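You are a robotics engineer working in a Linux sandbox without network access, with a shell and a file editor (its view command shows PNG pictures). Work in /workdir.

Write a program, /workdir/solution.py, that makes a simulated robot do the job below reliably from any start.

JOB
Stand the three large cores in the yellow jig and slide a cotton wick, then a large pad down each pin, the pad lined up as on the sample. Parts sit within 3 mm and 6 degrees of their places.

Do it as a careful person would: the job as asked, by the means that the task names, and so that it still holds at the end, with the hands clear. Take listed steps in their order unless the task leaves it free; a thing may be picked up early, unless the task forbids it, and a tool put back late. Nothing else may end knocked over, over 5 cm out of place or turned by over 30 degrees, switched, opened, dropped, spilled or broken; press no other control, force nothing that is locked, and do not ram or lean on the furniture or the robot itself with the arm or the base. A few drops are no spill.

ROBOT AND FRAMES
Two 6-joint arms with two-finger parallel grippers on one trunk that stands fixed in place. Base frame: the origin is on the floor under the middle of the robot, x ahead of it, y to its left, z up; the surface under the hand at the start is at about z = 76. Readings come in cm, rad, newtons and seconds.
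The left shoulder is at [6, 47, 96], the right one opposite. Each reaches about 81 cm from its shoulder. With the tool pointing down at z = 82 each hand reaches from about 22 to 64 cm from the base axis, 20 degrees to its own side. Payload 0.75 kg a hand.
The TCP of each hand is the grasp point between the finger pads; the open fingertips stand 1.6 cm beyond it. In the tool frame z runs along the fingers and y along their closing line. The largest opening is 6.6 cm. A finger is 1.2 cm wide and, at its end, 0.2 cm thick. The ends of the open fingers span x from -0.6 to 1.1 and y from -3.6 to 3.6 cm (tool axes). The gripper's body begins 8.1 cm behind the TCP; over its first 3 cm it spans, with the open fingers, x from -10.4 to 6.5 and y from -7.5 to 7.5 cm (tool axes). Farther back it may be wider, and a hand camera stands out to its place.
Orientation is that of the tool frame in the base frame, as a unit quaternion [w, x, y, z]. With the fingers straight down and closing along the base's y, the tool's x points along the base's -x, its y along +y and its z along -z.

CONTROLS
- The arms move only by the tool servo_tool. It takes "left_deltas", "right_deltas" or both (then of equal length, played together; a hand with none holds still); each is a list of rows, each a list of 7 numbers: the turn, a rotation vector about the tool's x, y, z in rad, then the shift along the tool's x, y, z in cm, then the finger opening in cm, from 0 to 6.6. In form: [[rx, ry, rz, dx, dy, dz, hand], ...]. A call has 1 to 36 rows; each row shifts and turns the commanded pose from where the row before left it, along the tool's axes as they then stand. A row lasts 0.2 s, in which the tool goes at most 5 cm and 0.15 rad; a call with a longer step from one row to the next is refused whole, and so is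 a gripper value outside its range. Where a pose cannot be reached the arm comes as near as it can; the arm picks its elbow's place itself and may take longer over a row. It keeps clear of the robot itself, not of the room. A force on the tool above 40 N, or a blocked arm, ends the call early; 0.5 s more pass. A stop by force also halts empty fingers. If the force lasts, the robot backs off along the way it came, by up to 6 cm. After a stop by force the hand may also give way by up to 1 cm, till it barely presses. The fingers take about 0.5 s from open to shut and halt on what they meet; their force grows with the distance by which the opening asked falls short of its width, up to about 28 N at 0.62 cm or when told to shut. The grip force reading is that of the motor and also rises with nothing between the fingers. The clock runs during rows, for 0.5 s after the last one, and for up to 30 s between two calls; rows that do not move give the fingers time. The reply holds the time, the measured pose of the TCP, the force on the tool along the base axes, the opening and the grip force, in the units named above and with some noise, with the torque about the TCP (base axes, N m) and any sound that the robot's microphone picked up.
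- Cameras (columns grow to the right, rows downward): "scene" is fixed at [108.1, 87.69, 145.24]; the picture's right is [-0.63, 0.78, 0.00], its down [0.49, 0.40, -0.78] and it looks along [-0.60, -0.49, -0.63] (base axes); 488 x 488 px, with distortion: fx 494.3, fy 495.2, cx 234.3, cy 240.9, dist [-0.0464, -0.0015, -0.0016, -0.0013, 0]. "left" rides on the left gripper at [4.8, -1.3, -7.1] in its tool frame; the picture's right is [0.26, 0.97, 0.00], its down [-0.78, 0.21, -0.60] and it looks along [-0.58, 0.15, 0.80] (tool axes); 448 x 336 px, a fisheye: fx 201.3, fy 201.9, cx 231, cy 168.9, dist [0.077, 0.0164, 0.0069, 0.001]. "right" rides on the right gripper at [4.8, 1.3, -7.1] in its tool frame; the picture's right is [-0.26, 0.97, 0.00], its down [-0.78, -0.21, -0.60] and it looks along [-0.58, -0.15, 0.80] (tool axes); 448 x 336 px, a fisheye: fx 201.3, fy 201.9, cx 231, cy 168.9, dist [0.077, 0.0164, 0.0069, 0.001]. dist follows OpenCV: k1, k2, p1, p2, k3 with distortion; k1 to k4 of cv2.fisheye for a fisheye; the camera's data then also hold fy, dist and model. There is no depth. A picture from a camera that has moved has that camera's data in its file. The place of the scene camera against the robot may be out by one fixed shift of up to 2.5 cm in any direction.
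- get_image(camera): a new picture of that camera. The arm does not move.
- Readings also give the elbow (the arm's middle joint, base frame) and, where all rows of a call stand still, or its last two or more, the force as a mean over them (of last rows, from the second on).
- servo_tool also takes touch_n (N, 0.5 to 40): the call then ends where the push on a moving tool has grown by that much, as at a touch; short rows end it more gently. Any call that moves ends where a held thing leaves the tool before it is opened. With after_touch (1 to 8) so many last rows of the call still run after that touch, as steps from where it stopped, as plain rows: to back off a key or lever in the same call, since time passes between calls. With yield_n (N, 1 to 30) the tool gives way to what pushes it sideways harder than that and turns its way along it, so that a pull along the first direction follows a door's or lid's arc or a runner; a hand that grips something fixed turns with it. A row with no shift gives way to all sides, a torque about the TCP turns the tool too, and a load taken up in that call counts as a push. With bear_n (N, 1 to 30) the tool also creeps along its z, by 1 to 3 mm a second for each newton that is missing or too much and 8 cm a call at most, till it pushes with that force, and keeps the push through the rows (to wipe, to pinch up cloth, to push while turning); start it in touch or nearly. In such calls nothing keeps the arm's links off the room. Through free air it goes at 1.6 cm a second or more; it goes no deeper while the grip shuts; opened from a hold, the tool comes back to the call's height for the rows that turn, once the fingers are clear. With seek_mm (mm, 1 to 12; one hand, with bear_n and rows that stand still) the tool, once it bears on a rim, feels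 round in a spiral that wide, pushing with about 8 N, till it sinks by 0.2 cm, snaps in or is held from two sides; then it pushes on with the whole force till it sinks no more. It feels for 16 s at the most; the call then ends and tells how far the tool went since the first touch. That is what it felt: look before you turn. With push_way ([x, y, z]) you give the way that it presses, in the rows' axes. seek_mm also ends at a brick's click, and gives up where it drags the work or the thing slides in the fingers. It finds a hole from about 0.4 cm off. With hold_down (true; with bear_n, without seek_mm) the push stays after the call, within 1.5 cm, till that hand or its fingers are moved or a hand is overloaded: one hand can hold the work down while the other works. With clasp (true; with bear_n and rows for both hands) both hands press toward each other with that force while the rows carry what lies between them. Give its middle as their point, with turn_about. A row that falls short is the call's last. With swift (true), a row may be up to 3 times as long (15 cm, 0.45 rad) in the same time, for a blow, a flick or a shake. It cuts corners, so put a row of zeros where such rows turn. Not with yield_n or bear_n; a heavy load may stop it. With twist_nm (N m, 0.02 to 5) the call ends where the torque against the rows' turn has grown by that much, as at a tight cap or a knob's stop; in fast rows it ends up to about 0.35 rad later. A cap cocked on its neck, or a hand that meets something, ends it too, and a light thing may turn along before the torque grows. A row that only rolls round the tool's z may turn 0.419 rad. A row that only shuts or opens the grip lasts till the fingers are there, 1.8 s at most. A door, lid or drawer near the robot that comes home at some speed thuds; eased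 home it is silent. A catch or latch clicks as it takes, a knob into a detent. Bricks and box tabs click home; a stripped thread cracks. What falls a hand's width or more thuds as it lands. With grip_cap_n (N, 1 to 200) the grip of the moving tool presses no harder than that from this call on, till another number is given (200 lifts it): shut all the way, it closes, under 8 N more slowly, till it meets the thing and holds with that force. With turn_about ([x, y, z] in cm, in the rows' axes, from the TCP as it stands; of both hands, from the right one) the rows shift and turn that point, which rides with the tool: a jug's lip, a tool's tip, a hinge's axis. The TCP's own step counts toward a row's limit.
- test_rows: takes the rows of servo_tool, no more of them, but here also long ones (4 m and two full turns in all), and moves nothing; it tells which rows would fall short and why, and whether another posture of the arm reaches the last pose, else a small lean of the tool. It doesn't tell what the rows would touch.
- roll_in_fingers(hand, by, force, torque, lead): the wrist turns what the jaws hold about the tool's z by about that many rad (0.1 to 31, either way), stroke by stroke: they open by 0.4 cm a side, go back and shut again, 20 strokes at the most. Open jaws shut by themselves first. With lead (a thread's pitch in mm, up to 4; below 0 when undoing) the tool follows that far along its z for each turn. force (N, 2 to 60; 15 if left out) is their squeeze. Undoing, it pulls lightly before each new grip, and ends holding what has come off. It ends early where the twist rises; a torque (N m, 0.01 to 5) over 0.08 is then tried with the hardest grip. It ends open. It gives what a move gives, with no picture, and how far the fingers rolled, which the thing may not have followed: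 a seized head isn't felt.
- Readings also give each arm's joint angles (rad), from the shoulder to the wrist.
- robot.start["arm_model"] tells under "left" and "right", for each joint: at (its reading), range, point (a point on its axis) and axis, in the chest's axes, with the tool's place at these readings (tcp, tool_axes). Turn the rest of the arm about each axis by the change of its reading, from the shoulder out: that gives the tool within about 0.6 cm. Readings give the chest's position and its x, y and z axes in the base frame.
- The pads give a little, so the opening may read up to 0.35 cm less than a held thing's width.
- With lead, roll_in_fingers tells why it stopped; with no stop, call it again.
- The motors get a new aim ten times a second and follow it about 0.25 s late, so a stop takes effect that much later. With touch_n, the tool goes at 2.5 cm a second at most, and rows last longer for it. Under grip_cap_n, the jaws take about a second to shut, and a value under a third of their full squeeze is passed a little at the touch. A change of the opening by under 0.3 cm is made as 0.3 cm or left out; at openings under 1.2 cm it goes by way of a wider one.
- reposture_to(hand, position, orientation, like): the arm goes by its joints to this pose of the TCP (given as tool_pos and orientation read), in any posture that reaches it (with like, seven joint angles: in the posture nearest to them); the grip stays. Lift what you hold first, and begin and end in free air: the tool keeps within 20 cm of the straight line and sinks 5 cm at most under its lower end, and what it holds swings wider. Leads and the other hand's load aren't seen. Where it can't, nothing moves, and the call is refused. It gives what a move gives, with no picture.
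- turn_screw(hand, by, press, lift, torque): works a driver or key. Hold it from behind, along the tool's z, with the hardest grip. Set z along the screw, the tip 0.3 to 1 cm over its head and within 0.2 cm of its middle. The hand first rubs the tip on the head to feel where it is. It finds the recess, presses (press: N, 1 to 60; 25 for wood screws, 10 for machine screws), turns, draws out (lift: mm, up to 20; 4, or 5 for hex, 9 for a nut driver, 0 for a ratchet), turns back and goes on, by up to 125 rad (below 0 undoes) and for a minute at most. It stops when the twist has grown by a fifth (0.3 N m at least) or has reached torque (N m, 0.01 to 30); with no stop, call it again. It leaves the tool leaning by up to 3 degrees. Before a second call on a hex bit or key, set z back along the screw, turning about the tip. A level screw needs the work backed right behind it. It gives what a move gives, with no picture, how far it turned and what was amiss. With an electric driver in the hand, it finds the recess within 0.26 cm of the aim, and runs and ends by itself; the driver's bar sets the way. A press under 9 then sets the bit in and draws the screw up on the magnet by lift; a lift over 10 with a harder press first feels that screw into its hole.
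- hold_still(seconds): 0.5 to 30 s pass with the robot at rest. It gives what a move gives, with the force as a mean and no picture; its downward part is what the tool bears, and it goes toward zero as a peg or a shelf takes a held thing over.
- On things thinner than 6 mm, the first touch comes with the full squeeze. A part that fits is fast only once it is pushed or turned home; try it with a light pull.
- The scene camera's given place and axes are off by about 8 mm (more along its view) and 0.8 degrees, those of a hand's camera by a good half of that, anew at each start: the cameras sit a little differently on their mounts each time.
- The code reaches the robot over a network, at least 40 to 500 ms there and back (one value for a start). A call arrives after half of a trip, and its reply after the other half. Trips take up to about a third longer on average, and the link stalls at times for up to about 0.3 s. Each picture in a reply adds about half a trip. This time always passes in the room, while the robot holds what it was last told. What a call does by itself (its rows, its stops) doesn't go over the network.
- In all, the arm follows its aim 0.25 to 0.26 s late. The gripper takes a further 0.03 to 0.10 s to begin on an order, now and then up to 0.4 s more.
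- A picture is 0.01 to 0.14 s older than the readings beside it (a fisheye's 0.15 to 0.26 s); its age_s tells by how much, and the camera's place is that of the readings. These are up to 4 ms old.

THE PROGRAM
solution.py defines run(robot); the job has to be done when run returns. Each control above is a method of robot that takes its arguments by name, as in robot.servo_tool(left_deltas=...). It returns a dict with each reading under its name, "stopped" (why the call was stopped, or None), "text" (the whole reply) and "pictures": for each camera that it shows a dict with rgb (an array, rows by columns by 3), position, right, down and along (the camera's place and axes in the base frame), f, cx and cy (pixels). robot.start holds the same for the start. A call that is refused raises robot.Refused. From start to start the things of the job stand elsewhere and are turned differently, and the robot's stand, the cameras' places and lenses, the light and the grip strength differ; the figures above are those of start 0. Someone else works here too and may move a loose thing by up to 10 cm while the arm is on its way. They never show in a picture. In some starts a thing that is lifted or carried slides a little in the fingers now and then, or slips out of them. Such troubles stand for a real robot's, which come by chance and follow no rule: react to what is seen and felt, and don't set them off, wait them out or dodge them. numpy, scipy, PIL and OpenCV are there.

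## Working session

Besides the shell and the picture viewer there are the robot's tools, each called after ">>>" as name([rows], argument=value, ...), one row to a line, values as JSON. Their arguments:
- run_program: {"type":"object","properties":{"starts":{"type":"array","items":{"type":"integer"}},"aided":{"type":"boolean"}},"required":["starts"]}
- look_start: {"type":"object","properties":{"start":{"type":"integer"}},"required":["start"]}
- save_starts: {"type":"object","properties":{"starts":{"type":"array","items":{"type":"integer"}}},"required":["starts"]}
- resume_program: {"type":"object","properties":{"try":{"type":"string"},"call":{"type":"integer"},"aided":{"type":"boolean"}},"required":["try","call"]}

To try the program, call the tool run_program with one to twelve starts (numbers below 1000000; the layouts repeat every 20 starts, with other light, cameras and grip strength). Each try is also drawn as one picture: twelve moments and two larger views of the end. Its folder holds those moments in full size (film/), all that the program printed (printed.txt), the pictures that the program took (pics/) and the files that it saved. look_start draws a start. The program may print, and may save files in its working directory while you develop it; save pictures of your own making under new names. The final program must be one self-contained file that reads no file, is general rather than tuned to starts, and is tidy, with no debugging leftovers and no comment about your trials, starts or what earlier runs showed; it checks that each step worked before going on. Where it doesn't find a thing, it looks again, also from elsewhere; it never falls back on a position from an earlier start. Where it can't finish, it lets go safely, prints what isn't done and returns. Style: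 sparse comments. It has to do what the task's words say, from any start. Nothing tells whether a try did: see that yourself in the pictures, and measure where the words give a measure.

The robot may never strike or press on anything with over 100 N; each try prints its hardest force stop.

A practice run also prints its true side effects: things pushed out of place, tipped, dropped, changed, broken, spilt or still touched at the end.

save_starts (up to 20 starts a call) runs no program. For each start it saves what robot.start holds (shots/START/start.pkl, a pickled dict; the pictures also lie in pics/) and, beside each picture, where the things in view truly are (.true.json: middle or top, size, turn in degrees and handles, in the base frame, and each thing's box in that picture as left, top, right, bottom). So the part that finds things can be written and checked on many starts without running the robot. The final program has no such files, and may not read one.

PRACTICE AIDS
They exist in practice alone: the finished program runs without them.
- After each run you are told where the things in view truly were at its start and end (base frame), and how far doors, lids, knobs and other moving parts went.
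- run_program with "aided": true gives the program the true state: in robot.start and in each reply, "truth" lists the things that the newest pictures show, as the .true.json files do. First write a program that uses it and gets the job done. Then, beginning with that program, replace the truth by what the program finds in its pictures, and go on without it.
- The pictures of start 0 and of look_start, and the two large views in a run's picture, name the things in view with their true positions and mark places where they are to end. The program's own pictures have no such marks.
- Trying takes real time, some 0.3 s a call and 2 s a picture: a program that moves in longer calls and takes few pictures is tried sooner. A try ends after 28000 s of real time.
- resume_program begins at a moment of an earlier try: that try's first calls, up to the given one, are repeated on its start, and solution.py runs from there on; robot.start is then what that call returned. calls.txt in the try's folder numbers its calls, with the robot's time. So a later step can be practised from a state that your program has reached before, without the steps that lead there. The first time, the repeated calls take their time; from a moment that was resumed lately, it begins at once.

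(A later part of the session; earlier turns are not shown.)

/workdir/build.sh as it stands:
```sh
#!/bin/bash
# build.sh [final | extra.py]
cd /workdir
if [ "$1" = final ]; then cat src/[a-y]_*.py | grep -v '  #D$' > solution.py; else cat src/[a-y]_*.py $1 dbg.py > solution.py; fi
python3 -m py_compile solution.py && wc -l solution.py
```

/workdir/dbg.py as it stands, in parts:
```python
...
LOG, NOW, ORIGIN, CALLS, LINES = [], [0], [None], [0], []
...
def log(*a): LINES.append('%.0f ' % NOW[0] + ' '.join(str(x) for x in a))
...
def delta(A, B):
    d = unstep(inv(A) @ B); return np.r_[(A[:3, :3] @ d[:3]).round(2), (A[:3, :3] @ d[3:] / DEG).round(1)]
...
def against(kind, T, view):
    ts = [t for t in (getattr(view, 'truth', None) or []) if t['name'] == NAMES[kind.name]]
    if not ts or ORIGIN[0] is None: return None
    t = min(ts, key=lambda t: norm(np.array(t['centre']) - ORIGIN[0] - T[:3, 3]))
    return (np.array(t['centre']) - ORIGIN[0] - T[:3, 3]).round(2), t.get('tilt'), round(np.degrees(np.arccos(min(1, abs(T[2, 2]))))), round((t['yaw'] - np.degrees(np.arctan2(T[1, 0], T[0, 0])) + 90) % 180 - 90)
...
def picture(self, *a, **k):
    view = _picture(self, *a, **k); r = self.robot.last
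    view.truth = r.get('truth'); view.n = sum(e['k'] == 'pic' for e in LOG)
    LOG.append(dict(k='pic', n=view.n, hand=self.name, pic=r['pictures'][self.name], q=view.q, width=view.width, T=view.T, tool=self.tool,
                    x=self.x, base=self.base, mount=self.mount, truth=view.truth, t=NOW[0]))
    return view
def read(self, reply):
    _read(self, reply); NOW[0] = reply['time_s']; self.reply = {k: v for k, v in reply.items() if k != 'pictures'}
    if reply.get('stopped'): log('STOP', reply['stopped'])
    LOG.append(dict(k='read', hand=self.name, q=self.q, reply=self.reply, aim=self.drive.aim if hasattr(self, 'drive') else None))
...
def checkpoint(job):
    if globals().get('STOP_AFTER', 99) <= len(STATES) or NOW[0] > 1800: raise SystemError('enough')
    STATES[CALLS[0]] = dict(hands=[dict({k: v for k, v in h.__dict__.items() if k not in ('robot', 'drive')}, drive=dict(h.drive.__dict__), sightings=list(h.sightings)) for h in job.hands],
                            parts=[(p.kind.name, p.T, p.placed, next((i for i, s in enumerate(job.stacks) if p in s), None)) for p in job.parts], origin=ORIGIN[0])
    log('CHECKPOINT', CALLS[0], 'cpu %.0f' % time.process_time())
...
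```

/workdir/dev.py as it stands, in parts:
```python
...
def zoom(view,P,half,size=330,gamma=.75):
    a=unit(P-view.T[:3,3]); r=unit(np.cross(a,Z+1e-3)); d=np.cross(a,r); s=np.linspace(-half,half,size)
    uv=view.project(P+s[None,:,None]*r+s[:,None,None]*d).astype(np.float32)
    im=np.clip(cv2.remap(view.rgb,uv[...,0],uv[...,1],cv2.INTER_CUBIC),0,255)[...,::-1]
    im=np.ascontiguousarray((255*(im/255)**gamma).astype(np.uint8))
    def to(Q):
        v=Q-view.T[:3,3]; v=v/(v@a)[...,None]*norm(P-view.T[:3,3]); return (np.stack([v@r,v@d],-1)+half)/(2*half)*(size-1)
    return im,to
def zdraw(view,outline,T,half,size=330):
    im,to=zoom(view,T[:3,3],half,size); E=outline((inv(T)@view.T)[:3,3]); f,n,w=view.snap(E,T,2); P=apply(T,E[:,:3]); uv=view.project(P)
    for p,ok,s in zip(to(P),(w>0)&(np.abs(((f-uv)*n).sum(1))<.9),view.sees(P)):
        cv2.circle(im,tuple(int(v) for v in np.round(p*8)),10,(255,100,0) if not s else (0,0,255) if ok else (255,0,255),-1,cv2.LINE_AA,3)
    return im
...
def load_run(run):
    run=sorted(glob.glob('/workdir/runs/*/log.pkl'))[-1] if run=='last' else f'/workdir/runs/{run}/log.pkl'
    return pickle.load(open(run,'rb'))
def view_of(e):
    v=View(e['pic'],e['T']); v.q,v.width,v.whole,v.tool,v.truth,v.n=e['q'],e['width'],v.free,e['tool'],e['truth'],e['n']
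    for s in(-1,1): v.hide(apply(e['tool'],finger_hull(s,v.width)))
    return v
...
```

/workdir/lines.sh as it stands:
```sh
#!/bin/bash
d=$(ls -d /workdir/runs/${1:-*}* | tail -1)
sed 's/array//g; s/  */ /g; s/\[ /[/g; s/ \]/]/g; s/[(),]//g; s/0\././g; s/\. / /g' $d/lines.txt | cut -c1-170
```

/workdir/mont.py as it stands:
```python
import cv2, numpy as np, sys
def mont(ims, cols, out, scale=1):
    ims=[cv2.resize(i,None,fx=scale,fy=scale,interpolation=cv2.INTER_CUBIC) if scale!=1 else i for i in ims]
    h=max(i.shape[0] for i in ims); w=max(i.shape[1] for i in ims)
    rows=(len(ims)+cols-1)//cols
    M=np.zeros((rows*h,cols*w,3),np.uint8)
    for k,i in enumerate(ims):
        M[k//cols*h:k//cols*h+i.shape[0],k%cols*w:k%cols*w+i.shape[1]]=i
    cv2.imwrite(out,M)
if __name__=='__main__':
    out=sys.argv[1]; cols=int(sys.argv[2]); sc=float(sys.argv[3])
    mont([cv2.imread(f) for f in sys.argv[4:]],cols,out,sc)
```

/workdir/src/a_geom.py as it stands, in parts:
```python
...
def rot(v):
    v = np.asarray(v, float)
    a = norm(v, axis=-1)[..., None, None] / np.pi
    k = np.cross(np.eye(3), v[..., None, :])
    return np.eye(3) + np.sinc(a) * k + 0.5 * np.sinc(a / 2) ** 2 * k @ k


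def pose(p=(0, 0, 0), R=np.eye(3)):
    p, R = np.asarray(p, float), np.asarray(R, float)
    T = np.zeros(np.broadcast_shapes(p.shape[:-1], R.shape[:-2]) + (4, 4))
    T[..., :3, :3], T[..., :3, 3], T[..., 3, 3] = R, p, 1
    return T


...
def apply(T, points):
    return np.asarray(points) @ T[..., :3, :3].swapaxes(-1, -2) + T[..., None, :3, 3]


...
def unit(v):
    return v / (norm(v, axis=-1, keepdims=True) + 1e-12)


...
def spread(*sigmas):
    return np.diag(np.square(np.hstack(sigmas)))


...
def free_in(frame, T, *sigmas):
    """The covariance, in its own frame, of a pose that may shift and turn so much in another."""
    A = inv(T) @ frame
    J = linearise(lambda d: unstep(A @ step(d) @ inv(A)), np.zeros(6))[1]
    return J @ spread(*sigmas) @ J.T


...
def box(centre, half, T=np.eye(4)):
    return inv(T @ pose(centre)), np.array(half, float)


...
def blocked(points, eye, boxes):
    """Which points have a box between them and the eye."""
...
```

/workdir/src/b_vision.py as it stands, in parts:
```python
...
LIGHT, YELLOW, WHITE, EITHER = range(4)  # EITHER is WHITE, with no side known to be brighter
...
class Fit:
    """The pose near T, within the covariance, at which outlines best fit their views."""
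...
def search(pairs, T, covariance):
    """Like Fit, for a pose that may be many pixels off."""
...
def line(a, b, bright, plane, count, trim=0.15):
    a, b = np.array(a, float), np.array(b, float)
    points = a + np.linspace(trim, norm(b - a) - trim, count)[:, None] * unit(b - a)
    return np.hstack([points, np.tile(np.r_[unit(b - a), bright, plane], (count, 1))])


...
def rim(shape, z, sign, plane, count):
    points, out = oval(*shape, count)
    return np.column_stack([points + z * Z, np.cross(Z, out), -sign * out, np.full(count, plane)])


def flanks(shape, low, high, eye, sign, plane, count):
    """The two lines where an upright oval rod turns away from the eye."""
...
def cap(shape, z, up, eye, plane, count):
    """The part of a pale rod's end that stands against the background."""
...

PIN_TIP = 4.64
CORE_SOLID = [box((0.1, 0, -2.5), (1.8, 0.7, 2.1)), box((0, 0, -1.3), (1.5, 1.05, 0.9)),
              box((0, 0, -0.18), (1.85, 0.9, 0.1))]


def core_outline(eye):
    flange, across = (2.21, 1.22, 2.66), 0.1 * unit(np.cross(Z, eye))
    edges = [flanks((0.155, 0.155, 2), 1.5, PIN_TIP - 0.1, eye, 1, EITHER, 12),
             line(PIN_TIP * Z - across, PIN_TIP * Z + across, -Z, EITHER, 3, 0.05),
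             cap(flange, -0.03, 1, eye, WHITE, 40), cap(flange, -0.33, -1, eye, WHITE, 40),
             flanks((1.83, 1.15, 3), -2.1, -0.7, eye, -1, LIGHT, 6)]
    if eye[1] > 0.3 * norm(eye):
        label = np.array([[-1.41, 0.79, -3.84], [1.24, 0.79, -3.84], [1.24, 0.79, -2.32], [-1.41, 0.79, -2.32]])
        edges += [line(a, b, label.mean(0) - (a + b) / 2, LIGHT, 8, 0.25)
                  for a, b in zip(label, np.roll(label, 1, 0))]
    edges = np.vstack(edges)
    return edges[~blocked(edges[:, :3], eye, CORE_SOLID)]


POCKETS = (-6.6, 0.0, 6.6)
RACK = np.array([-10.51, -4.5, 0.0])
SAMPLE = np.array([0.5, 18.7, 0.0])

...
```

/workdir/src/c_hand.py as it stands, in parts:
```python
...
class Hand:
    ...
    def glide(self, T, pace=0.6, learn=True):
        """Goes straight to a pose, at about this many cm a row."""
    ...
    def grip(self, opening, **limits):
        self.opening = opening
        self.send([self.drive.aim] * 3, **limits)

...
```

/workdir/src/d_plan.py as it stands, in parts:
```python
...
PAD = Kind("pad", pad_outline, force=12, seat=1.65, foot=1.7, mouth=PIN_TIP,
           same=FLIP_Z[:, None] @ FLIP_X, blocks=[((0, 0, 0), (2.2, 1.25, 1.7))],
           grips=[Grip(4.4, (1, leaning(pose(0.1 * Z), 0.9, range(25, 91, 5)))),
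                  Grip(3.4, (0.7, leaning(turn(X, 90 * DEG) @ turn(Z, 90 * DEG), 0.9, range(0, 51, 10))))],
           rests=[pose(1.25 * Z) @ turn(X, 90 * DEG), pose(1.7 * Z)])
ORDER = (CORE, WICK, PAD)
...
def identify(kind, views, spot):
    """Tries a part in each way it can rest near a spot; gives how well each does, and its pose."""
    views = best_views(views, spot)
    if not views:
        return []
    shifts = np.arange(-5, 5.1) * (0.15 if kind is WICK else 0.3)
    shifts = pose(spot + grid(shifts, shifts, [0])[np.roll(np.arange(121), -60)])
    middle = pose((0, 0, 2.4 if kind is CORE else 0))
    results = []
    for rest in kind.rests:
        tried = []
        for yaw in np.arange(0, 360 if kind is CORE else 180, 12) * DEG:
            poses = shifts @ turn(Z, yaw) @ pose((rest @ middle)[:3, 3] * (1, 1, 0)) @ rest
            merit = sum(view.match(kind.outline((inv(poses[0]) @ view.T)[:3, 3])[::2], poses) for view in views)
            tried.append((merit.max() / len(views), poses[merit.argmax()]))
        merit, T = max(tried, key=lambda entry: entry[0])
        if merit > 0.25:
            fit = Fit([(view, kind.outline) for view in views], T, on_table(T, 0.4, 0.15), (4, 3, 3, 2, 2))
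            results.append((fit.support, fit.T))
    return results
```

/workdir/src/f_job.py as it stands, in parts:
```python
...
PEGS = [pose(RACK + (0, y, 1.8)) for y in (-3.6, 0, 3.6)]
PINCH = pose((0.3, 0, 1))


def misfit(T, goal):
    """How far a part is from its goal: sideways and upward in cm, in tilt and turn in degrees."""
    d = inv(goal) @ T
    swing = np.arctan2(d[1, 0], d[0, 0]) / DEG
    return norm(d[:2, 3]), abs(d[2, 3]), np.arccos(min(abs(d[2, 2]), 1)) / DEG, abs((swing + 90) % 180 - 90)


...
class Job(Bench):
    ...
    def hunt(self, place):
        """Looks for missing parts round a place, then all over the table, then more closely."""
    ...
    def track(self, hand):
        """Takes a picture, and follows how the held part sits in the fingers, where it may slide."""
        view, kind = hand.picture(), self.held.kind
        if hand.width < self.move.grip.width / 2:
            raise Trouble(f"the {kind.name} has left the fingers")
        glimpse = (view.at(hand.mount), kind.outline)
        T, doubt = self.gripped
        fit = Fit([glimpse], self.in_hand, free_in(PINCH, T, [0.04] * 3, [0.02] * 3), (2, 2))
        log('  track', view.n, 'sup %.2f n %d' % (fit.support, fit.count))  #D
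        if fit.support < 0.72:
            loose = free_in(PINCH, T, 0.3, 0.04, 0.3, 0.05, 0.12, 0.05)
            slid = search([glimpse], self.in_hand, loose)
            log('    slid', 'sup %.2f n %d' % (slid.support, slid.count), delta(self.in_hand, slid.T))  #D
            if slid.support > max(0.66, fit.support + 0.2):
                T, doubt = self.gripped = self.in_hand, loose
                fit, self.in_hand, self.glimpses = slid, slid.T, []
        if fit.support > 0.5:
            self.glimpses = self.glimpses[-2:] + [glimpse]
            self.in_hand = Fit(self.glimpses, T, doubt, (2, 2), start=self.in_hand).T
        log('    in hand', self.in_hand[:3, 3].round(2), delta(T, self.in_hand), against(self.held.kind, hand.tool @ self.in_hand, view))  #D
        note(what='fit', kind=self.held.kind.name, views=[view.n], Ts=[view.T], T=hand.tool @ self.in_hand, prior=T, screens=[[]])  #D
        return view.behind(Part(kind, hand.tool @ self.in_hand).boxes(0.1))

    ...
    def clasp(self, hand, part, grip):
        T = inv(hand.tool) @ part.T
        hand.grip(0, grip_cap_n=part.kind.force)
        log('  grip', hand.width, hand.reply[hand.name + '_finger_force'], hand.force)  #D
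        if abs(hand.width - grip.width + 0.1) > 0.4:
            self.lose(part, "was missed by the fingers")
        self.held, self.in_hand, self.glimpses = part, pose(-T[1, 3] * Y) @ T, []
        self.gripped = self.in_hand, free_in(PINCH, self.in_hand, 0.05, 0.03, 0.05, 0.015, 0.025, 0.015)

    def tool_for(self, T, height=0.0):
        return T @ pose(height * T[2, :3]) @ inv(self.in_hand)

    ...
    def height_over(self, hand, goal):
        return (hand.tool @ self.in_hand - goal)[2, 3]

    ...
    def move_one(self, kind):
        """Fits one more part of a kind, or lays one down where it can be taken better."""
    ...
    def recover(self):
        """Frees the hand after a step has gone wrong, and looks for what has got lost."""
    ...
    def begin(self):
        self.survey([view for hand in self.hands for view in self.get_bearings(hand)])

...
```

View /workdir/v/a.png

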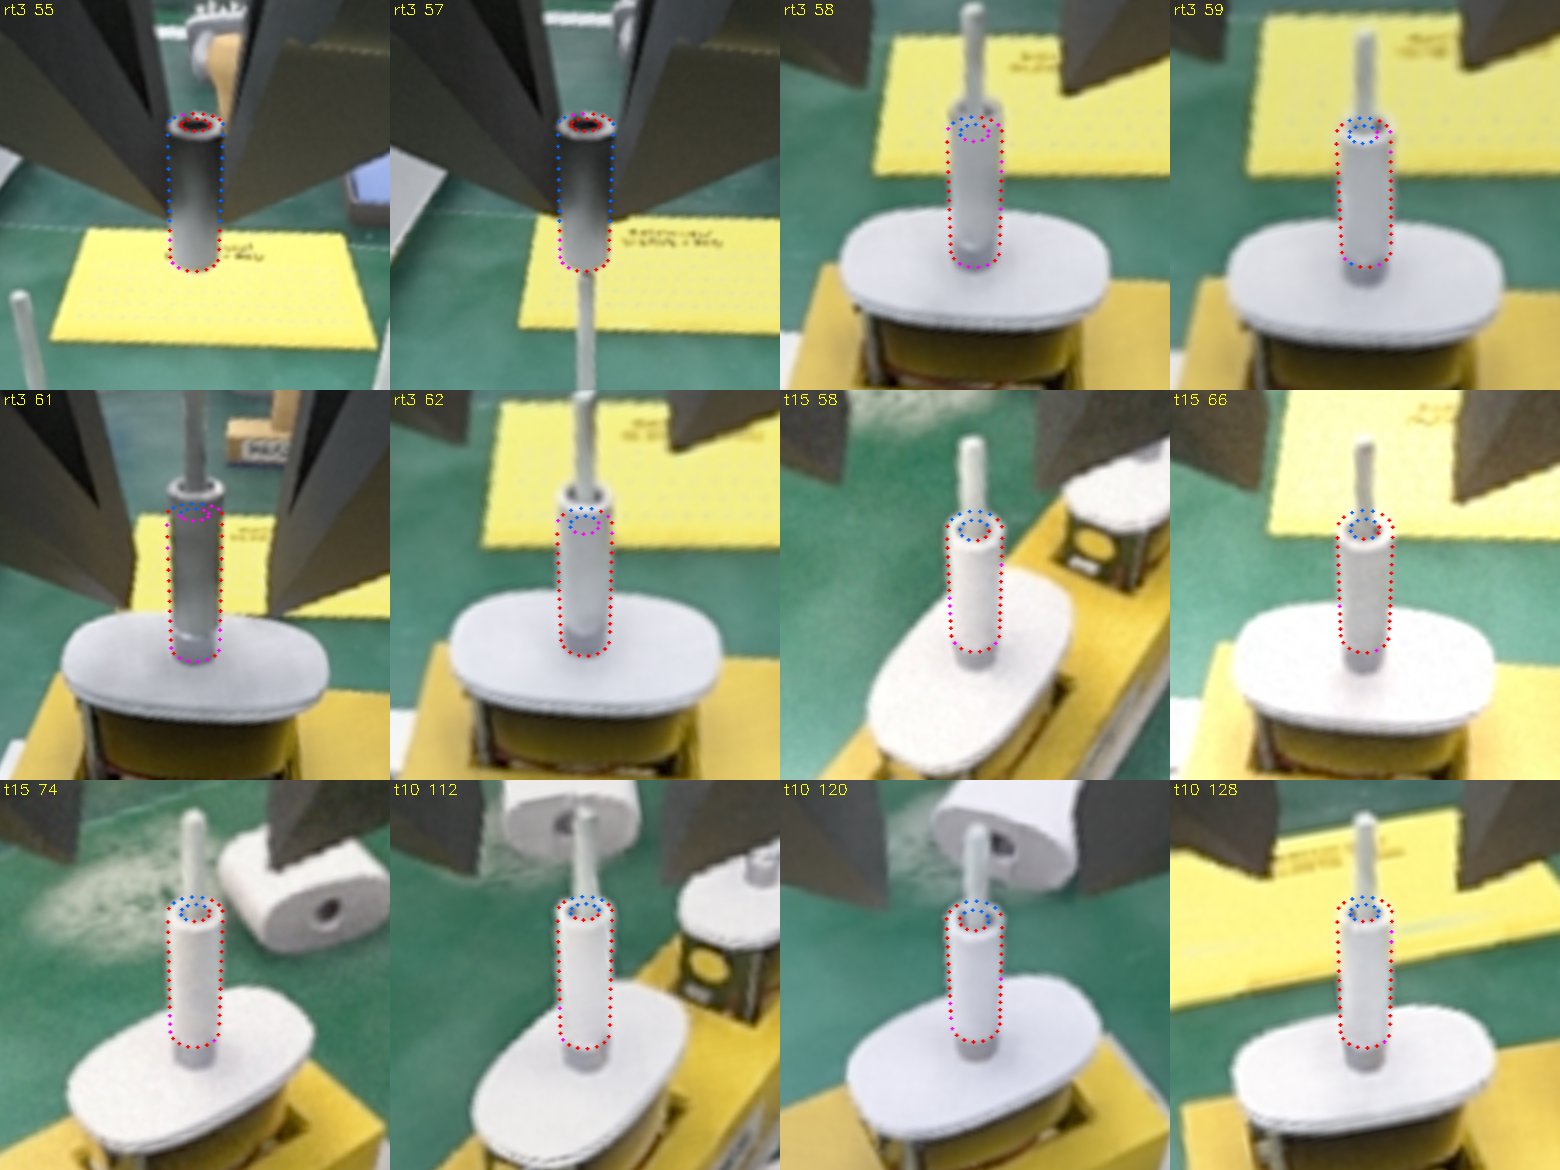

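```bash
cd /workdir; export OMP_NUM_THREADS=1; python3 - <<'E'
import re
def sub(f,a,b):
    s=open(f).read(); assert s.count(a)==1,(f,a,s.count(a)); open(f,'w').write(s.replace(a,b))
s=open('src/b_vision.py').read()
i,j=s.index('PIN_TIP = 4.64'),s.index('POCKETS = (')
s=s[:i]+'''PIN_TIP = 4.6
CORE_SOLID = [box((0.1, 0, -2.5), (1.8, 0.7, 2.1)), box((0, 0, -1.3), (1.5, 1.0, 0.9)),
              box((0, 0, -0.18), (1.85, 0.9, 0.1))]
LABEL = np.array([[-1.377, 0.834, -3.86], [1.257, 0.834, -3.86], [1.257, 0.834, -2.35], [-1.377, 0.834, -2.35]])


def core_outline(eye):
    flange, ball = (2.192, 1.22, 2.72), (PIN_TIP - 0.165) * Z
    sight = unit(eye - ball)
    out = rot(np.outer(np.linspace(-0.9, 0.9, 5), sight)) @ unit(Z - sight[2] * sight)
    edges = [flanks((0.15, 0.15, 2), 1.5, PIN_TIP - 0.1, eye, 1, EITHER, 12),
             np.column_stack([ball + 0.15 * out, np.cross(sight, out), -out, np.full(len(out), EITHER)]),
             cap(flange, -0.03, 1, eye, WHITE, 40), cap(flange, -0.37, -1, eye, WHITE, 40),
             flanks((1.782, 1.026, 3), -2.1, -0.7, eye, -1, LIGHT, 6)]
    if eye[1] > 0.3 * norm(eye):
        edges += [line(a, b, LABEL.mean(0) - (a + b) / 2, LIGHT, 8, 0.25)
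                  for a, b in zip(LABEL, np.roll(LABEL, 1, 0))]
    edges = np.vstack(edges)
    return edges[~blocked(edges[:, :3], eye, CORE_SOLID)]


'''+s[j:]
open('src/b_vision.py','w').write(s)
sub('src/d_plan.py','''    for rest in kind.rests:
        tried = []''','''    for rest, odds in zip(kind.rests, (0, 0.12)):
        tried = []''')
sub('src/d_plan.py','results.append((fit.support, fit.T))','results.append((fit.support - odds, fit.T))')
sub('src/f_job.py','''    return norm(d[:2, 3]), abs(d[2, 3]),''','''    return norm(d[:2, 3]), (T - goal)[2, 3],''')
sub('src/f_job.py','''        self.gripped = self.in_hand, free_in(PINCH, self.in_hand, 0.05, 0.03, 0.05, 0.015, 0.025, 0.015)''',
'''        self.gripped = self.in_hand, free_in(PINCH, self.in_hand, 0.05, 0.03, 0.05, 0.015, 0.025, 0.015) + ROLL''')
sub('src/f_job.py','''PINCH = pose((0.3, 0, 1))
''','''PINCH = pose((0.3, 0, 1))
ROLL = spread(0, 0, 0, 0, 0, 0.1)  # An oval part may roll as the fingers shut on it.
''')
sub('src/f_job.py','''        fit = Fit([glimpse], self.in_hand, free_in(PINCH, T, [0.04] * 3, [0.02] * 3), (2, 2))
''','''        if self.glimpses:
            fit = Fit([glimpse], self.in_hand, free_in(PINCH, T, [0.04] * 3, [0.02] * 3), (2, 2))
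        else:
            fit = search([glimpse], T, doubt)
''')
sub('src/f_job.py','''            loose = free_in(PINCH, T, 0.3, 0.04, 0.3, 0.05, 0.12, 0.05)
''','''            loose = free_in(PINCH, T, 0.3, 0.04, 0.3, 0.02, 0.12, 0.02) + ROLL
''')
sub('src/f_job.py','''            self.in_hand = Fit(self.glimpses, T, doubt, (2, 2), start=self.in_hand).T''','''            self.in_hand = Fit(self.glimpses, T, doubt, (2, 2), start=fit.T).T''')
s=open('dbg.py').read()
s=s.replace("or NOW[0] > 1800:","or NOW[0] > 1800 or sum('TROUBLE' in l for l in LINES) > globals().get('MAX_TROUBLES', 5):")
open('dbg.py','w').write(s)
E
cat > exp6.py <<'E'

def clasp(self, hand, part, grip):
    if part.kind is not PAD: return _clasp(self, hand, part, grip)
    T = inv(hand.tool) @ part.T
    if not TESTED:
        TESTED.append(1)
        for k in (dict(opening=grip.width - 0.4), dict(opening=grip.width - 0.8), dict(opening=grip.opening), dict(opening=0, grip_cap_n=2), dict(opening=0, grip_cap_n=2), dict(opening=0, grip_cap_n=4), dict(opening=0, grip_cap_n=4), dict(opening=grip.opening, grip_cap_n=12)):
            hand.grip(**k); v = hand.picture()
            log('  test', k, v.n, hand.width, hand.reply[hand.name + '_finger_force'], against(PAD, part.T, v))
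    hand.grip(grip.width - 0.5, grip_cap_n=12)
    log('  grip', hand.width, hand.reply[hand.name + '_finger_force'], hand.force)
    self.held, self.in_hand, self.glimpses = part, pose(-T[1, 3] * Y) @ T, []
    self.gripped = self.in_hand, free_in(PINCH, self.in_hand, 0.05, 0.03, 0.05, 0.015, 0.025, 0.015) + ROLL
TESTED, _clasp, Job.clasp = [], Job.clasp, clasp
def slide_home(self, hand, goal):
    if self.held.kind is not PAD: return _slide(self, hand, goal)
    for h in (3.3, 2.4, 1.2, -0.15):
        if h < self.height_over(hand, goal) - 0.2:
            hand.glide(self.tool_for(goal, h), 0.35, learn=False); self.track(hand)
            log('  down', h, delta(goal, hand.tool @ self.in_hand), hand.force)
_slide, Job.slide_home = Job.slide_home, slide_home
def work(self):
    self.begin(); self.hunt(RACK)
    for count in (1, 2):
        for stage, kind in enumerate(ORDER):
            while sum(len(stack) > stage for stack in self.stacks) < count:
                checkpoint(self)
                try: self.move_one(kind)
                except Trouble as trouble:
                    log('TROUBLE', trouble); self.recover()
Job.work = work
MAX_TROUBLES = 1
E
./build.sh exp6.py
```

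```text
1426 solution.py
```

>>> run_program(starts=[10,15], aided=true)

```text
start 10: the program ran to its end; ended at 335 s after 146 calls; force stops 0; side effects: none; picture: runs/016_start10/film.png
truly, at the start (base frame, cm): large core middle [46.0, 27.7, 77.3], turned 82.0 degrees; cotton wick middle [38.0, -2.9, 77.8], turned -90.0 degrees; large pad middle [39.2, -17.9, 77.2], turned 68.0 degrees; large core middle [37.8, 19.4, 77.3], turned 70.0 degrees; cotton wick middle [38.0, -6.5, 77.8], turned -90.0 degrees; large pad middle [58.3, -15.2, 77.2], turned -143.0 degrees; large core middle [37.6, 5.7, 77.3], turned 102.0 degrees; cotton wick middle [38.0, -10.1, 77.8], turned -90.0 degrees; large pad middle [43.5, -3.3, 77.2], turned -164.0 degrees; bench scale tare button middle [57.4, 16.5, 77.9], slid to -0.0 (shut 0.0, open 0.2); batch card middle [61.0, 2.0, 76.1], turned -86.0 degrees; bench scale middle [66.0, 22.0, 76.9], turned -90.0 degrees; vaporiser core middle [60.8, 41.3, 77.2], turned -86.0 degrees; rubber stamp middle [73.0, 2.0, 79.9], turned -90.0 degrees; vaporiser core middle [62.5, 45.9, 77.2], turned 78.0 degrees
truly, at the end (base frame, cm): large core middle [46.0, 27.7, 77.3], turned 82.0 degrees; cotton wick middle [48.5, 4.5, 83.1], turned -1.0 degrees; large pad middle [39.2, -17.9, 77.2], turned 68.0 degrees; large core middle [37.8, 19.4, 77.3], turned 70.0 degrees; cotton wick middle [38.0, -6.5, 77.8], turned -90.0 degrees; large pad middle [58.3, -15.2, 77.2], turned -143.0 degrees; large core middle [48.5, 4.5, 81.2], turned 90.0 degrees; cotton wick middle [38.0, -10.1, 77.8], turned -90.0 degrees; large pad middle [52.3, 10.9, 77.2], turned -162.0 degrees; bench scale tare button middle [57.4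, 16.5, 77.9], slid to -0.0 (shut 0.0, open 0.2); batch card middle [61.0, 2.0, 76.1], turned -86.0 degrees; bench scale middle [66.0, 22.0, 76.9], turned -90.0 degrees; rubber stamp middle [73.0, 2.0, 79.9], turned -90.0 degrees; ink pad middle [73.5, -10.0, 76.8], turned -90.0 degrees; vaporiser core middle [60.8, 41.3, 77.2], turned -86.0 degrees; vaporiser core middle [62.5, 45.9, 77.2], turned 78.0 degrees
truly, parts that move: bench scale tare button slides from 0 (shut) to 2 (open) mm: -0 at the start, -0 to -0 on the way, -0 at the end
lution.py", line 1335, in run
    Job(robot).work()
    ~~~~~~~~~~~~~~~^^
  File "solution.py", line 1365, in work
    log('TROUBLE', trouble); self.recover()
                             ~~~~~~~~~~~~^^
  File "solution.py", line 1307, in recover
    self.lay_down(hand, places[(ease - 0.01 * norm(places[:, :3, 3] - hand.tool[:3, 3], axis=1)).argmax()])
    ~~~~~~~~~~~~~^^^^^^^^^^^^^^^^^^^^^^^^^^^^^^^^^^^^^^^^^^^^^^^^^^^^^^^^^^^^^^^^^^^^^^^^^^^^^^^^^^^^^^^^^^
  File "solution.py", line 1196, in lay_down
    self.release(hand, place, on_table(place, 0.4, 0.12))
    ~~~~~~~~~~~~^^^^^^^^^^^^^^^^^^^^^^^^^^^^^^^^^^^^^^^^^
  File "solution.py", line 1188, in release
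    self.lose(part, "is not where it was put")
    ~~~~~~~~~^^^^^^^^^^^^^^^^^^^^^^^^^^^^^^^^^
  File "solution.py", line 1147, in lose
    raise Trouble(f"a {part.kind.name} {why}")
<run_path>.Trouble: a pad is not where it was put

start 15: the program ran to its end; ended at 552 s after 253 calls; force stops 0; side effects: none; picture: runs/016_start15/film.png
truly, at the start (base frame, cm): large core middle [41.7, 34.3, 77.3], turned 102.0 degrees; cotton wick middle [43.0, 7.1, 77.8], turned -90.0 degrees; large pad middle [37.2, -4.3, 77.2], turned -36.0 degrees; large core middle [45.8, 26.6, 77.3], turned 85.0 degrees; cotton wick middle [43.0, 3.5, 77.8], turned -90.0 degrees; large pad middle [60.6, -7.9, 77.2], turned -105.0 degrees; large core middle [43.9, 17.6, 77.3], turned 64.0 degrees; cotton wick middle [43.0, -0.1, 77.8], turned -90.0 degrees; large pad middle [55.0, -11.6, 77.2], turned -96.0 degrees; bench scale tare button middle [62.4, 26.5, 77.9], slid to -0.0 (shut 0.0, open 0.2); batch card middle [66.0, 12.0, 76.1], turned -86.0 degrees; bench scale middle [71.0, 32.0, 76.9], turned -90.0 degrees; vaporiser core middle [65.8, 51.3, 77.2], turned -86.0 degrees
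truly, at the end (base frame, cm): large core middle [53.5, 14.6, 81.2], turned 90.0 degrees; cotton wick middle [43.0, 7.1, 77.8], turned -90.0 degrees; large pad middle [53.5, 14.6, 83.0], turned -93.0 degrees; large core middle [45.8, 26.6, 77.3], turned 85.0 degrees; cotton wick middle [53.6, 1.5, 83.1], turned -25.0 degrees; large pad middle [60.6, -7.9, 77.2], turned -105.0 degrees; large core middle [53.5, 1.4, 81.2], turned 90.0 degrees; cotton wick middle [53.5, 14.6, 83.1], turned -2.0 degrees; large pad middle [53.6, 1.5, 83.0], turned 88.0 degrees; batch card middle [66.0, 12.0, 76.1], turned -86.0 degrees; ink pad middle [78.5, 0.0, 76.8], turned -90.0 degrees; bench scale tare button middle [62.4, 26.5, 77.9], slid to -0.0 (shut 0.0, open 0.2); rubber stamp middle [78.0, 12.0, 79.9], turned -90.0 degrees; sponge middle [78.0, -14.0, 77.6]; bench scale middle [71.0, 32.0, 76.9], turned -90.0 degrees; vaporiser core middle [65.8, 51.3, 77.2], turned -86.0 degrees
truly, parts that move: bench scale tare button slides from 0 (shut) to 2 (open) mm: -0 at the start, -0 to -0 on the way, -0 at the end
```

```bash
cd /workdir; for r in 016_start15 016_start10; do echo == $r; ./lines.sh $r | grep -v -E "settle|spot" | awk '/MOVE core|MOVE wick/{p=0} /MOVE pad/{p=1} p || /MOVE|TROUBLE|misfit|dipped/' | head -90; done
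```

```text
== 016_start15
80 MOVE core left [-11.8 26.2] 4.4 60d 6.6
155 dipped [.06 -.02 -1.01 .1 -.1 -.1] [.4 -.7 -1.7]
161 misfit [.11 - .51 .05]
161 MOVE wick left [-1.5 -8.1] .8 25d 6.5
205 dipped [.12 -.09 -1.23 -.2 - .2] [9.9 -8.8 .6]
214 misfit [.03 -.07 .57 .07]
214 MOVE pad left [-16.3 -12.3] 4.4 55t 6.5
221 locate pad [31] sup .98 n 64 moved [.08 -.08 .05 -.4 1 .1] true [-.1  .04 -.25] 90 89 0
224 locate pad [31 32] sup 1.00 n 128 moved [.07 -.09 .04 -.5 1.5 .1] true [-.09 .05 -.24] 90 89 0
228 locate pad [31 32 33] sup .93 n 186 moved [.01 - .02 -.1 .1 .] true [-.1  .05 -.26] 90 89 0
230 STOP stopped in row 3 left hand: the held thing left the tool; the commanded pose is now the measured one
230 test {'opening': 4.0} 34 3.95 .9 [-.2  .05 -.16] 90 89 0
233 STOP stopped in row 3 left hand: the held thing left the tool; the commanded pose is now the measured one
233 test {'opening': 3.6000000000000005} 35 3.57 2.3 [-.2  .05 -.16] 90 89 0
235 test {'opening': 5.7} 36 5.67 .0 [-.1  -.05 -.26] 90 89 0
238 test {'opening': 0 'grip_cap_n': 2} 37 3.67 7.8 [-.2  -.05 -.16] 90 89 0
240 test {'opening': 0 'grip_cap_n': 2} 38 3.5 1.9 [-.1  -.05 -.16] 90 89 0
241 test {'opening': 0 'grip_cap_n': 4} 39 3.5 2.7 [-.2  -.05 -.16] 90 89 0
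243 test {'opening': 0 'grip_cap_n': 4} 40 3.53 2.3 [-.2  -.05 -.26] 90 89 0
245 test {'opening': 5.7 'grip_cap_n': 12} 41 5.71 .1 [-.2  -.05 -.26] 90 89 0
247 grip 3.92 1.1 [-1.5 11.1 1.9]
248 STOP stopped in row 1 left hand: the held thing left the tool; the commanded pose is now the measured one
248 TROUBLE the left arm was stopped on its way
260 track 42 sup .39 n 38
260 slid sup .57 n 42 [-.12  .42 11.1 -2.8 -8.2]
260 in hand [.2  1.05] [-   - - .] [-.05 .01 -.31] 90 89 0
270 locate pad [43] sup .98 n 64 moved [.03 -.41 .2 3.5 .4 -.6] true [-.03 .01 -.25] 90 89 1
270 CHECKPOINT 114 cpu 59
270 MOVE pad left [-16 -9.4] 4.4 50t 6.5
273 locate pad [44] sup 1.00 n 64 moved [-.06 - .02 1.3 .7 .5] true [.03 .01 -.28] 90 88 0
276 locate pad [44 45] sup .99 n 128 moved [-.04 -.02 .01 1.5 .3 .5] true [.01 .02 -.26] 90 88 0
281 locate pad [44 45 46] sup .93 n 187 moved [-.01 -.01 .01 .2 .2 -.] true [.02 .03 -.27] 90 88 0
284 STOP stopped in row 3 left hand: the held thing left the tool; the commanded pose is now the measured one
284 grip 3.85 .9 [-.2 -3 .]
287 track 47 sup .35 n 37
287 slid sup .51 n 37 [-.22 -.02 .39 .6 -2.1 -.1]
287 in hand [.18  1.05] [ -  - - .] [-.03 -.01 -.26] 90 88 0
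295 track 48 sup .32 n 37
295 slid sup .32 n 38 [-.11 -.01 .31 -1 .8 1.]
295 in hand [.18  1.05] [ -  - - .] [-.03 .03 -.06] 178 1 -1
299 track 49 sup .42 n 38
299 slid sup .49 n 37 [- - .05 -1.8 1.9 1.5]
299 in hand [.18  1.05] [ -  - - .] [-.13 .06 -.02] 178 1 -1
299 locate core [48 49] sup .75 n 15 moved [-.1 .01 -.02 -  .1] true [-.02 -.05 -.05] 0 1 0
304 track 50 sup .26 n 38
304 slid sup .54 n 39 [-.23 -.04 .69 -.2 .2 -.]
304 in hand [.18  1.05] [ -  - - .] [-.11 .05 .01] 178 2 -1
304 over [.04 .01 .33 .4 .5 -.3]
308 dipped [.1 -.1 -1.02 -.3  .2] [.5 .8 -1.6]
310 track 51 sup .29 n 38
310 slid sup .59 n 39 [-.24 -.04 .69 .4 -.7 -.2]
310 in hand [.18  1.05] [ -  - - .] [-.08 .03 -.07] 178 1 -1
310 down 3.3 [.03 -.08 3.47 -.4 -.1 -.] [1.1 -1.5 -1.9]
312 track 52 sup .22 n 37
312 slid sup .42 n 40 [-.1 -.04 .34 2 -11.5 -1.8]
312 in hand [.18  1.05] [ -  - - .] [-.01 .03 .25] 179 1 -1
312 down 2.4 [.06 .02 2.55 -.2 -.2 .2] [-3.1 2.5 -.9]
316 track 53 sup .19 n 36
316 slid sup .47 n 38 [.49 - .07 -.7 -.4 .7]
316 in hand [.18  1.05] [ -  - - .] [-.03 .06 .96] 180 1 -2
316 down 1.2 [-.02 -.01 1.33 -.4 -.2 .1] [.8 -.9 -1.]
319 track 54 sup .26 n 38
319 slid sup .96 n 57 [1.09 .09 .12 -1.8 18.7 2.7]
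319 in hand [1.28 .09 1.17] [1.1 .09 .12 -1.7 18.7 2.7] [-.86 .2  .7] 180 18 1
319 down -.15 [.91 -.15 .79 .7 -19 -3.2] [.3 -.3 -1.1]
324 locate pad [55] sup .72 n 64 moved [-.04 .01 .07 .9 1.9 -1.3] true [-.01 .04 .03] 180 3 -2
324 misfit [.05 .07 2.13 1.34]
324 CHECKPOINT 143 cpu 66
324 MOVE core left [-9.6 9.6] 3.8 90d [-1 9.]
359 MOVE core left [-9.9 8.9] 4.4 50t -6.6
406 dipped [- -.03 -1.21 .1 .2 -.] [-1.7 4.4 -1.6]
412 misfit [.06 .06 .25 .2]
412 MOVE wick left [-1.5 -4.5] .8 32d -6.7
452 dipped [.04 .03 -1.02 - .1 .1] [ .3 -1.8]
462 misfit [.07 -.1 .53 .18]
462 MOVE pad right [1.5 -19.5] 4.4 125d -6.6
480 locate pad [78] sup 1.00 n 64 moved [-.1 -.02 .08 .1 .9 .2] true [.09 -.03 -.06] 90 89 0
483 locate pad [78 79] sup .99 n 128 moved [-.09 -.01 .04 -.2 .9 .1] true [.07 -.04 -.02] 90 89 0
488 locate pad [78 79 80] sup .98 n 185 moved [.01  - .2 .3 .1] true [.07 -.05 -.02] 90 89 0
491 STOP stopped in row 3 right hand: the held thing left the tool; the commanded pose is now the measured one
491 grip 3.81 .6 [4.1 4.6 -.7]
494 track 81 sup .42 n 36
494 slid sup .76 n 37 [-.24 .03 .47 -2.7 -6.1 1.9]
494 in hand [-.07 .03 1.31] [-.24 .03 .47 -2.7 -6.1 1.9] [-.42 -.04 .25] 90 86 0
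504 track 82 sup .43 n 37
504 slid sup .46 n 41 [-.02 .01 -.01 -1.1 -6.1 1.]
504 in hand [-.07 .03 1.31] [-.24 .03 .47 -2.7 -6.1 1.9] [-.43 -.02 .34] 5 0 1
508 track 83 sup .43 n 37
508 slid sup .51 n 37 [-.05  .01 -2.4 -4.7 1.8]
508 in hand [-.07 .03 1.31] [-.24 .03 .47 -2.7 -6.1 1.9] [-.41 .08 .44] 5 1 1
== 016_start10
66 MOVE core left [-1.9 7.8] 4.4 70d 6.6
135 dipped [.45 -.09 -.23 -.4 -.9 .5] [-2.1 4.6 4.2]
153 dipped [-.03 -.06 -1.1 -.1 .1 .1] [1.4 -1.5 -2.9]
160 misfit [.04 .01 1.35 .64]
160 MOVE wick left [-1.5 -.9] .8 25d 6.6
203 dipped [.03 -.07 -.96 -.3 -.1 -.2] [2.9 -3.6 -.3]
213 misfit [.04 .04 .04 .07]
213 MOVE pad right [-5 -1.3] 3.4 90t [-7 6.]
229 locate pad [31] sup .90 n 62 moved [-.13  .08 -1 .7 .2] true [.13 .03 -.16] 90 90 0
232 locate pad [31 32] sup .86 n 126 moved [-.17 -.02 .09 -1.2 1.5 .2] true [.17 .05 -.17] 90 90 0
236 locate pad [31 32 33] sup .89 n 184 moved [.03 .02 -.04 -  .2] true [.15 .03 -.13] 90 90 0
238 test {'opening': 3.0} 34 3.04 .8 [.15 .03 -.03] 90 90 -1
240 STOP stopped in row 3 right hand: the held thing left the tool; the commanded pose is now the measured one
240 test {'opening': 2.5999999999999996} 35 2.64 7.4 [.15 .03 -.13] 90 90 -1
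242 test {'opening': 4.7} 36 4.72 .1 [.25 .13 -.13] 90 90 -1
245 STOP stopped in row 3 right hand: the held thing left the tool; the commanded pose is now the measured one
245 test {'opening': 0 'grip_cap_n': 2} 37 3.32 5.1 [.25 .03 -.13] 90 90 -1
246 test {'opening': 0 'grip_cap_n': 2} 38 3.4 4.9 [.25 -.07 -.13] 90 90 -1
248 test {'opening': 0 'grip_cap_n': 4} 39 3.4 4.7 [.35 .03 -.03] 90 90 -1
249 test {'opening': 0 'grip_cap_n': 4} 40 3.4 3.7 [.35 .03 -.03] 90 90 -1
251 test {'opening': 4.7 'grip_cap_n': 12} 41 4.72 .2 [.35 .03 -.13] 90 90 -1
254 grip 2.96 4.0 [1.4 2.3 .6]
256 track 42 sup .58 n 38
256 slid sup .89 n 44 [-.33 -.02 .74 -.1 -.1 -.1]
256 in hand [.02 -.02 1.66] [-.33 -.02 .74 -.1 -.1 -.1] [-.29 -.14 .21] 90 90 0
262 track 43 sup .47 n 45
262 slid sup .59 n 44 [.02  .13 -.1 1 -.5]
262 in hand [.02 -.02 1.66] [-.33 -.02 .74 -.1 -.1 -.1] [-.03 -.31 .17] 91 90 -1
267 STOP stopped in row 7 right hand: the held thing left the tool; the commanded pose is now the measured one
267 TROUBLE the right arm was stopped on its way
274 track 44 sup .02 n 42
274 slid sup .35 n 43 [.16  .09 -.3 1.2 .4]
274 in hand [.02 -.02 1.66] [-.33 -.02 .74 -.1 -.1 -.1] [.05 -.35 .02] 90 90 -1
283 locate pad [45] sup .66 n 62 moved [-.03 -.32 -.01 -2.6 -.6 -1.1] true [.13 .02 -.04] 90 90 0
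283 CHECKPOINT 127 cpu 57
283 MOVE pad left [-13 5.7] 4.4 125d 6.6
294 locate pad [46] sup 1.00 n 64 moved [.09 - .06 -1.4 .6 .6] true [.04 .03 -.1] 90 89 0
297 locate pad [46 47] sup .95 n 128 moved [.07 .01 .07 -2 1.2 .4] true [.07 .01 -.11] 90 89 0
300 locate pad [46 47 48] sup .93 n 187 moved [- - .02 -.5  -.] true [.07 .01 -.12] 90 89 0
303 grip 3.92 1.0 [-1.6 2 -.7]
306 track 49 sup .38 n 37
306 slid sup .72 n 39 [-.21 -.03 .35 1.1 -2.4 -.2]
306 in hand [-.04 -.03 1.36] [-.22 -.03 .35 1 -2.3 -.2] [-.32   .13] 90 89 1
314 STOP stopped in row 32 left hand: the held thing left the tool; the commanded pose is now the measured one
314 TROUBLE the left arm was stopped on its way
326 track 50 sup .10 n 39
326 slid sup .31 n 36 [-.32 -.01 -.13 1.5 -5.4 -.9]
326 in hand [-.04 -.03 1.36] [-.22 -.03 .35 1 -2.3 -.2] [1.66 .97 -2.84] 90 90 -82
334 locate pad [51] sup .03 n 64 moved [.02 .08   - .4] true [1.78 .82 -.05] 90 90 -82
```

```bash
cd /workdir; export OMP_NUM_THREADS=1; cat > t.py <<'E'
exec(open('dev.py').read())
ims=[]
for run,ns in (('016_start15',(33,34,35,38,47,48,50,53,54,55,81,83)),('016_start10',(33,34,35,42,49,50))):
    L=load_run(run); P={e['n']:e for e in L if e['k']=='pic'}
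    N=[e for e in L if e['k']=='note' and e['what']=='fit' and e['kind']=='pad']
    for n in ns:
        e=[x for x in N if x['views'][-1]<=n][-1]; v=view_of(P[n])
        T=e['T'] if e['screens']!=[[]] else P[n]['tool']@inv(P[e['views'][-1]]['tool'])@e['T']
        if n in(47,48,50,53,54,81,83,42,49): T=P[n]['tool']@e['prior']
        im=zdraw(v,pad_outline,T,4.2,265); cv2.putText(im,'%s %d w%.1f'%(run[-3:],v.n,v.width),(3,14),0,.5,(0,255,255)); ims.append(im)
mont(ims,6,'v/a.png',1)
print([t for t in v.truth if t['name']=='large pad'][0])
E
python3 t.py
```

```text
{'name': 'large pad', 'centre': [39.2, -17.9, 77.2], 'size': [4.4, 2.5, 3.4], 'yaw': 68.0, 'tilt': 90, 'foot_top_z': [76.0, 78.5]}
```

View /workdir/v/a.png

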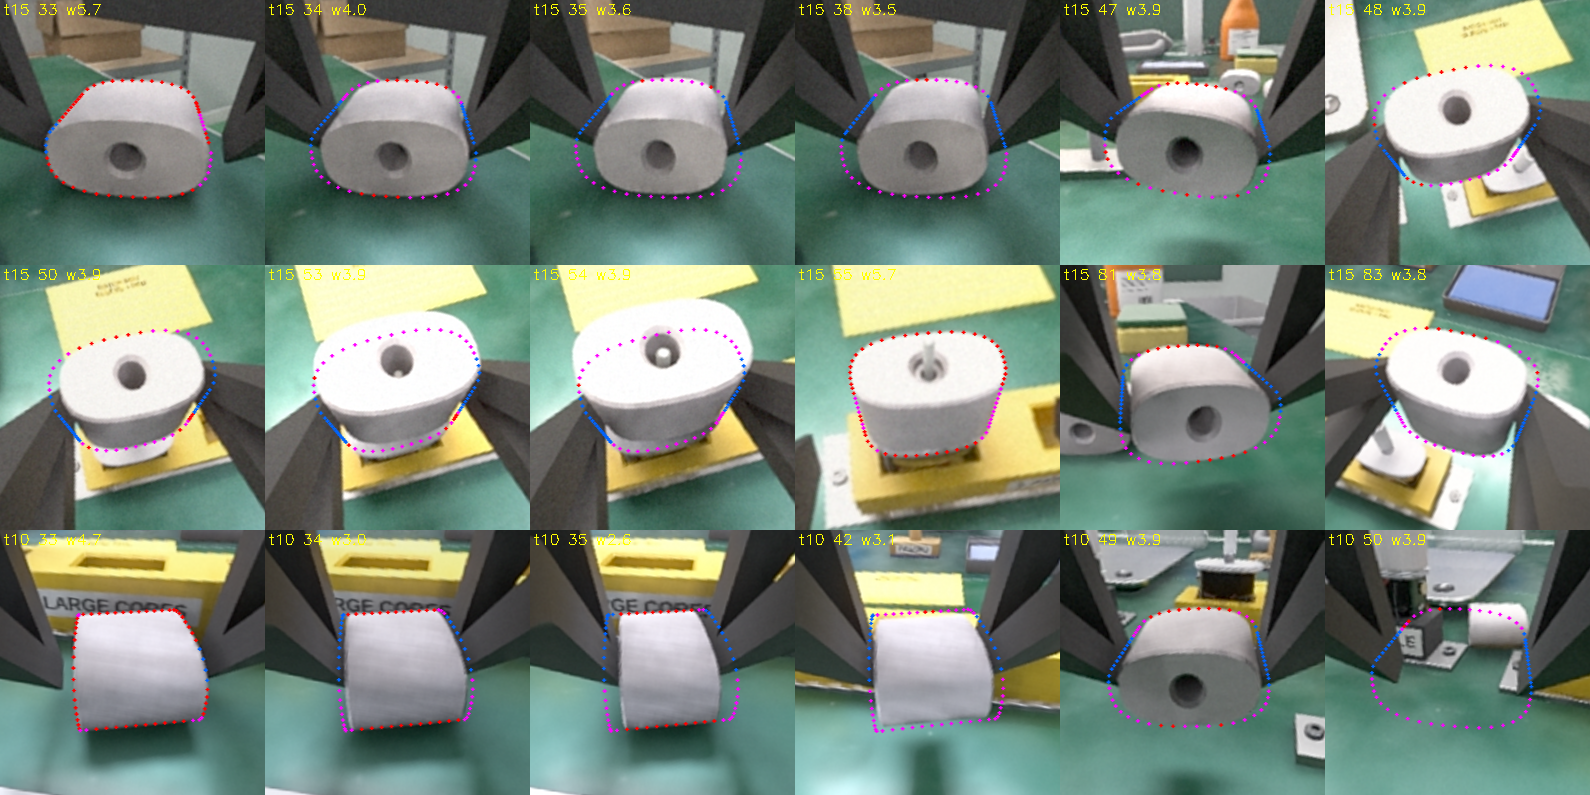

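```bash
cd /workdir; export OMP_NUM_THREADS=1; ./lines.sh 016_start15 | grep -v -E "settle|spot|slid" | tail -22; cat > t.py <<'E'
exec(open('dev.py').read())
ims=[]
L=load_run('016_start15'); P={e['n']:e for e in L if e['k']=='pic'}
N=[e for e in L if e['k']=='note' and e['what']=='fit' and e['kind']=='pad']
for n,m in ((33,33),(55,55),(max(P),max(P))):
    e=[x for x in N if x['views'][-1]<=m][-1]; v=view_of(P[n]); T=e['T']; s=np.sign((inv(T)@v.T)[2,3])
    im,to=zoom(v,(T@pose(s*1.7*Z))[:3,3],1.2,500)
    for r in (.4,.5,.6):
        for p in to(apply(T,rim((r,r,2),s*1.7,1,0,16)[:,:3])): cv2.circle(im,tuple(int(x) for x in p),2,(0,0,255),-1)
    ims.append(im)
mont(ims,3,'v/a.png',1)
E
python3 t.py
```

```text
518 down 3.3 [.01 .03 3.33 .3 - -.3] [-.9 -.7 -1.2]
521 track 86 sup .11 n 37
521 in hand [-.07 .03 1.31] [-.24 .03 .47 -2.7 -6.1 1.9] [-.36 .03 .57] 8 1 0
521 down 2.4 [-.05 .05 2.43 .3 - -.] [1.3 .9 -1.7]
524 track 87 sup .03 n 37
524 in hand [-.07 .03 1.31] [-.24 .03 .47 -2.7 -6.1 1.9] [-.44 .08 1.39] 10 0 -4
524 down 1.2 [.13 .1 1.5 .3 -.3 -.1] [.2 .4 -1.1]
527 track 88 sup .18 n 38
527 in hand [-.07 .03 1.31] [-.24 .03 .47 -2.7 -6.1 1.9] [-.33 .07 2.39] 7 0 -13
527 down -.15 [.02 -.09   -.2 -.1] [-4.9 -7.6 .3]
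531 locate pad [89] sup .69 n 62 moved [-.04 -.02 .03 -.1 .4 -13.7] true [.03   .07] 0 1 -2
531 misfit [.04 .03 .44 13.68]
535 locate pad [90] sup .76 n 62 moved [-.02 .02 .03 .7 -.2 -2.2] true [.05 -.02 .04] 0 1 0
538 locate pad [90 91] sup .74 n 124 moved [-.02 .04 .02 1 -.4 -1.6] true [.05 -.04 .05] 0 1 -1
541 locate pad [90 91 92] sup .67 n 180 moved [.02  -.01 .1 .1 -.2] true [.03 -.04 .07] 0 1 -1
544 STOP stopped in row 3 right hand: the held thing left the tool; the commanded pose is now the measured one
544 grip 3.88 3.8 [-7.5 -13.9 2.5]
546 track 93 sup .51 n 37
546 in hand [-.28 .01 1.44] [-.02 .01 -.02 -1.4 -.8 .7] [-.01 .07 .43] 1 1 -1
546 down -.15 [.01 .02 -.33 -.1 .7 -1.5] [-.9 -1.5 .7]
551 locate pad [94] sup .65 n 62 moved [-.05  .08 -.2 .2 -2.3] true [.04 .08 .01] 0 1 0
551 misfit [.05 .08 .24 2.29]
```

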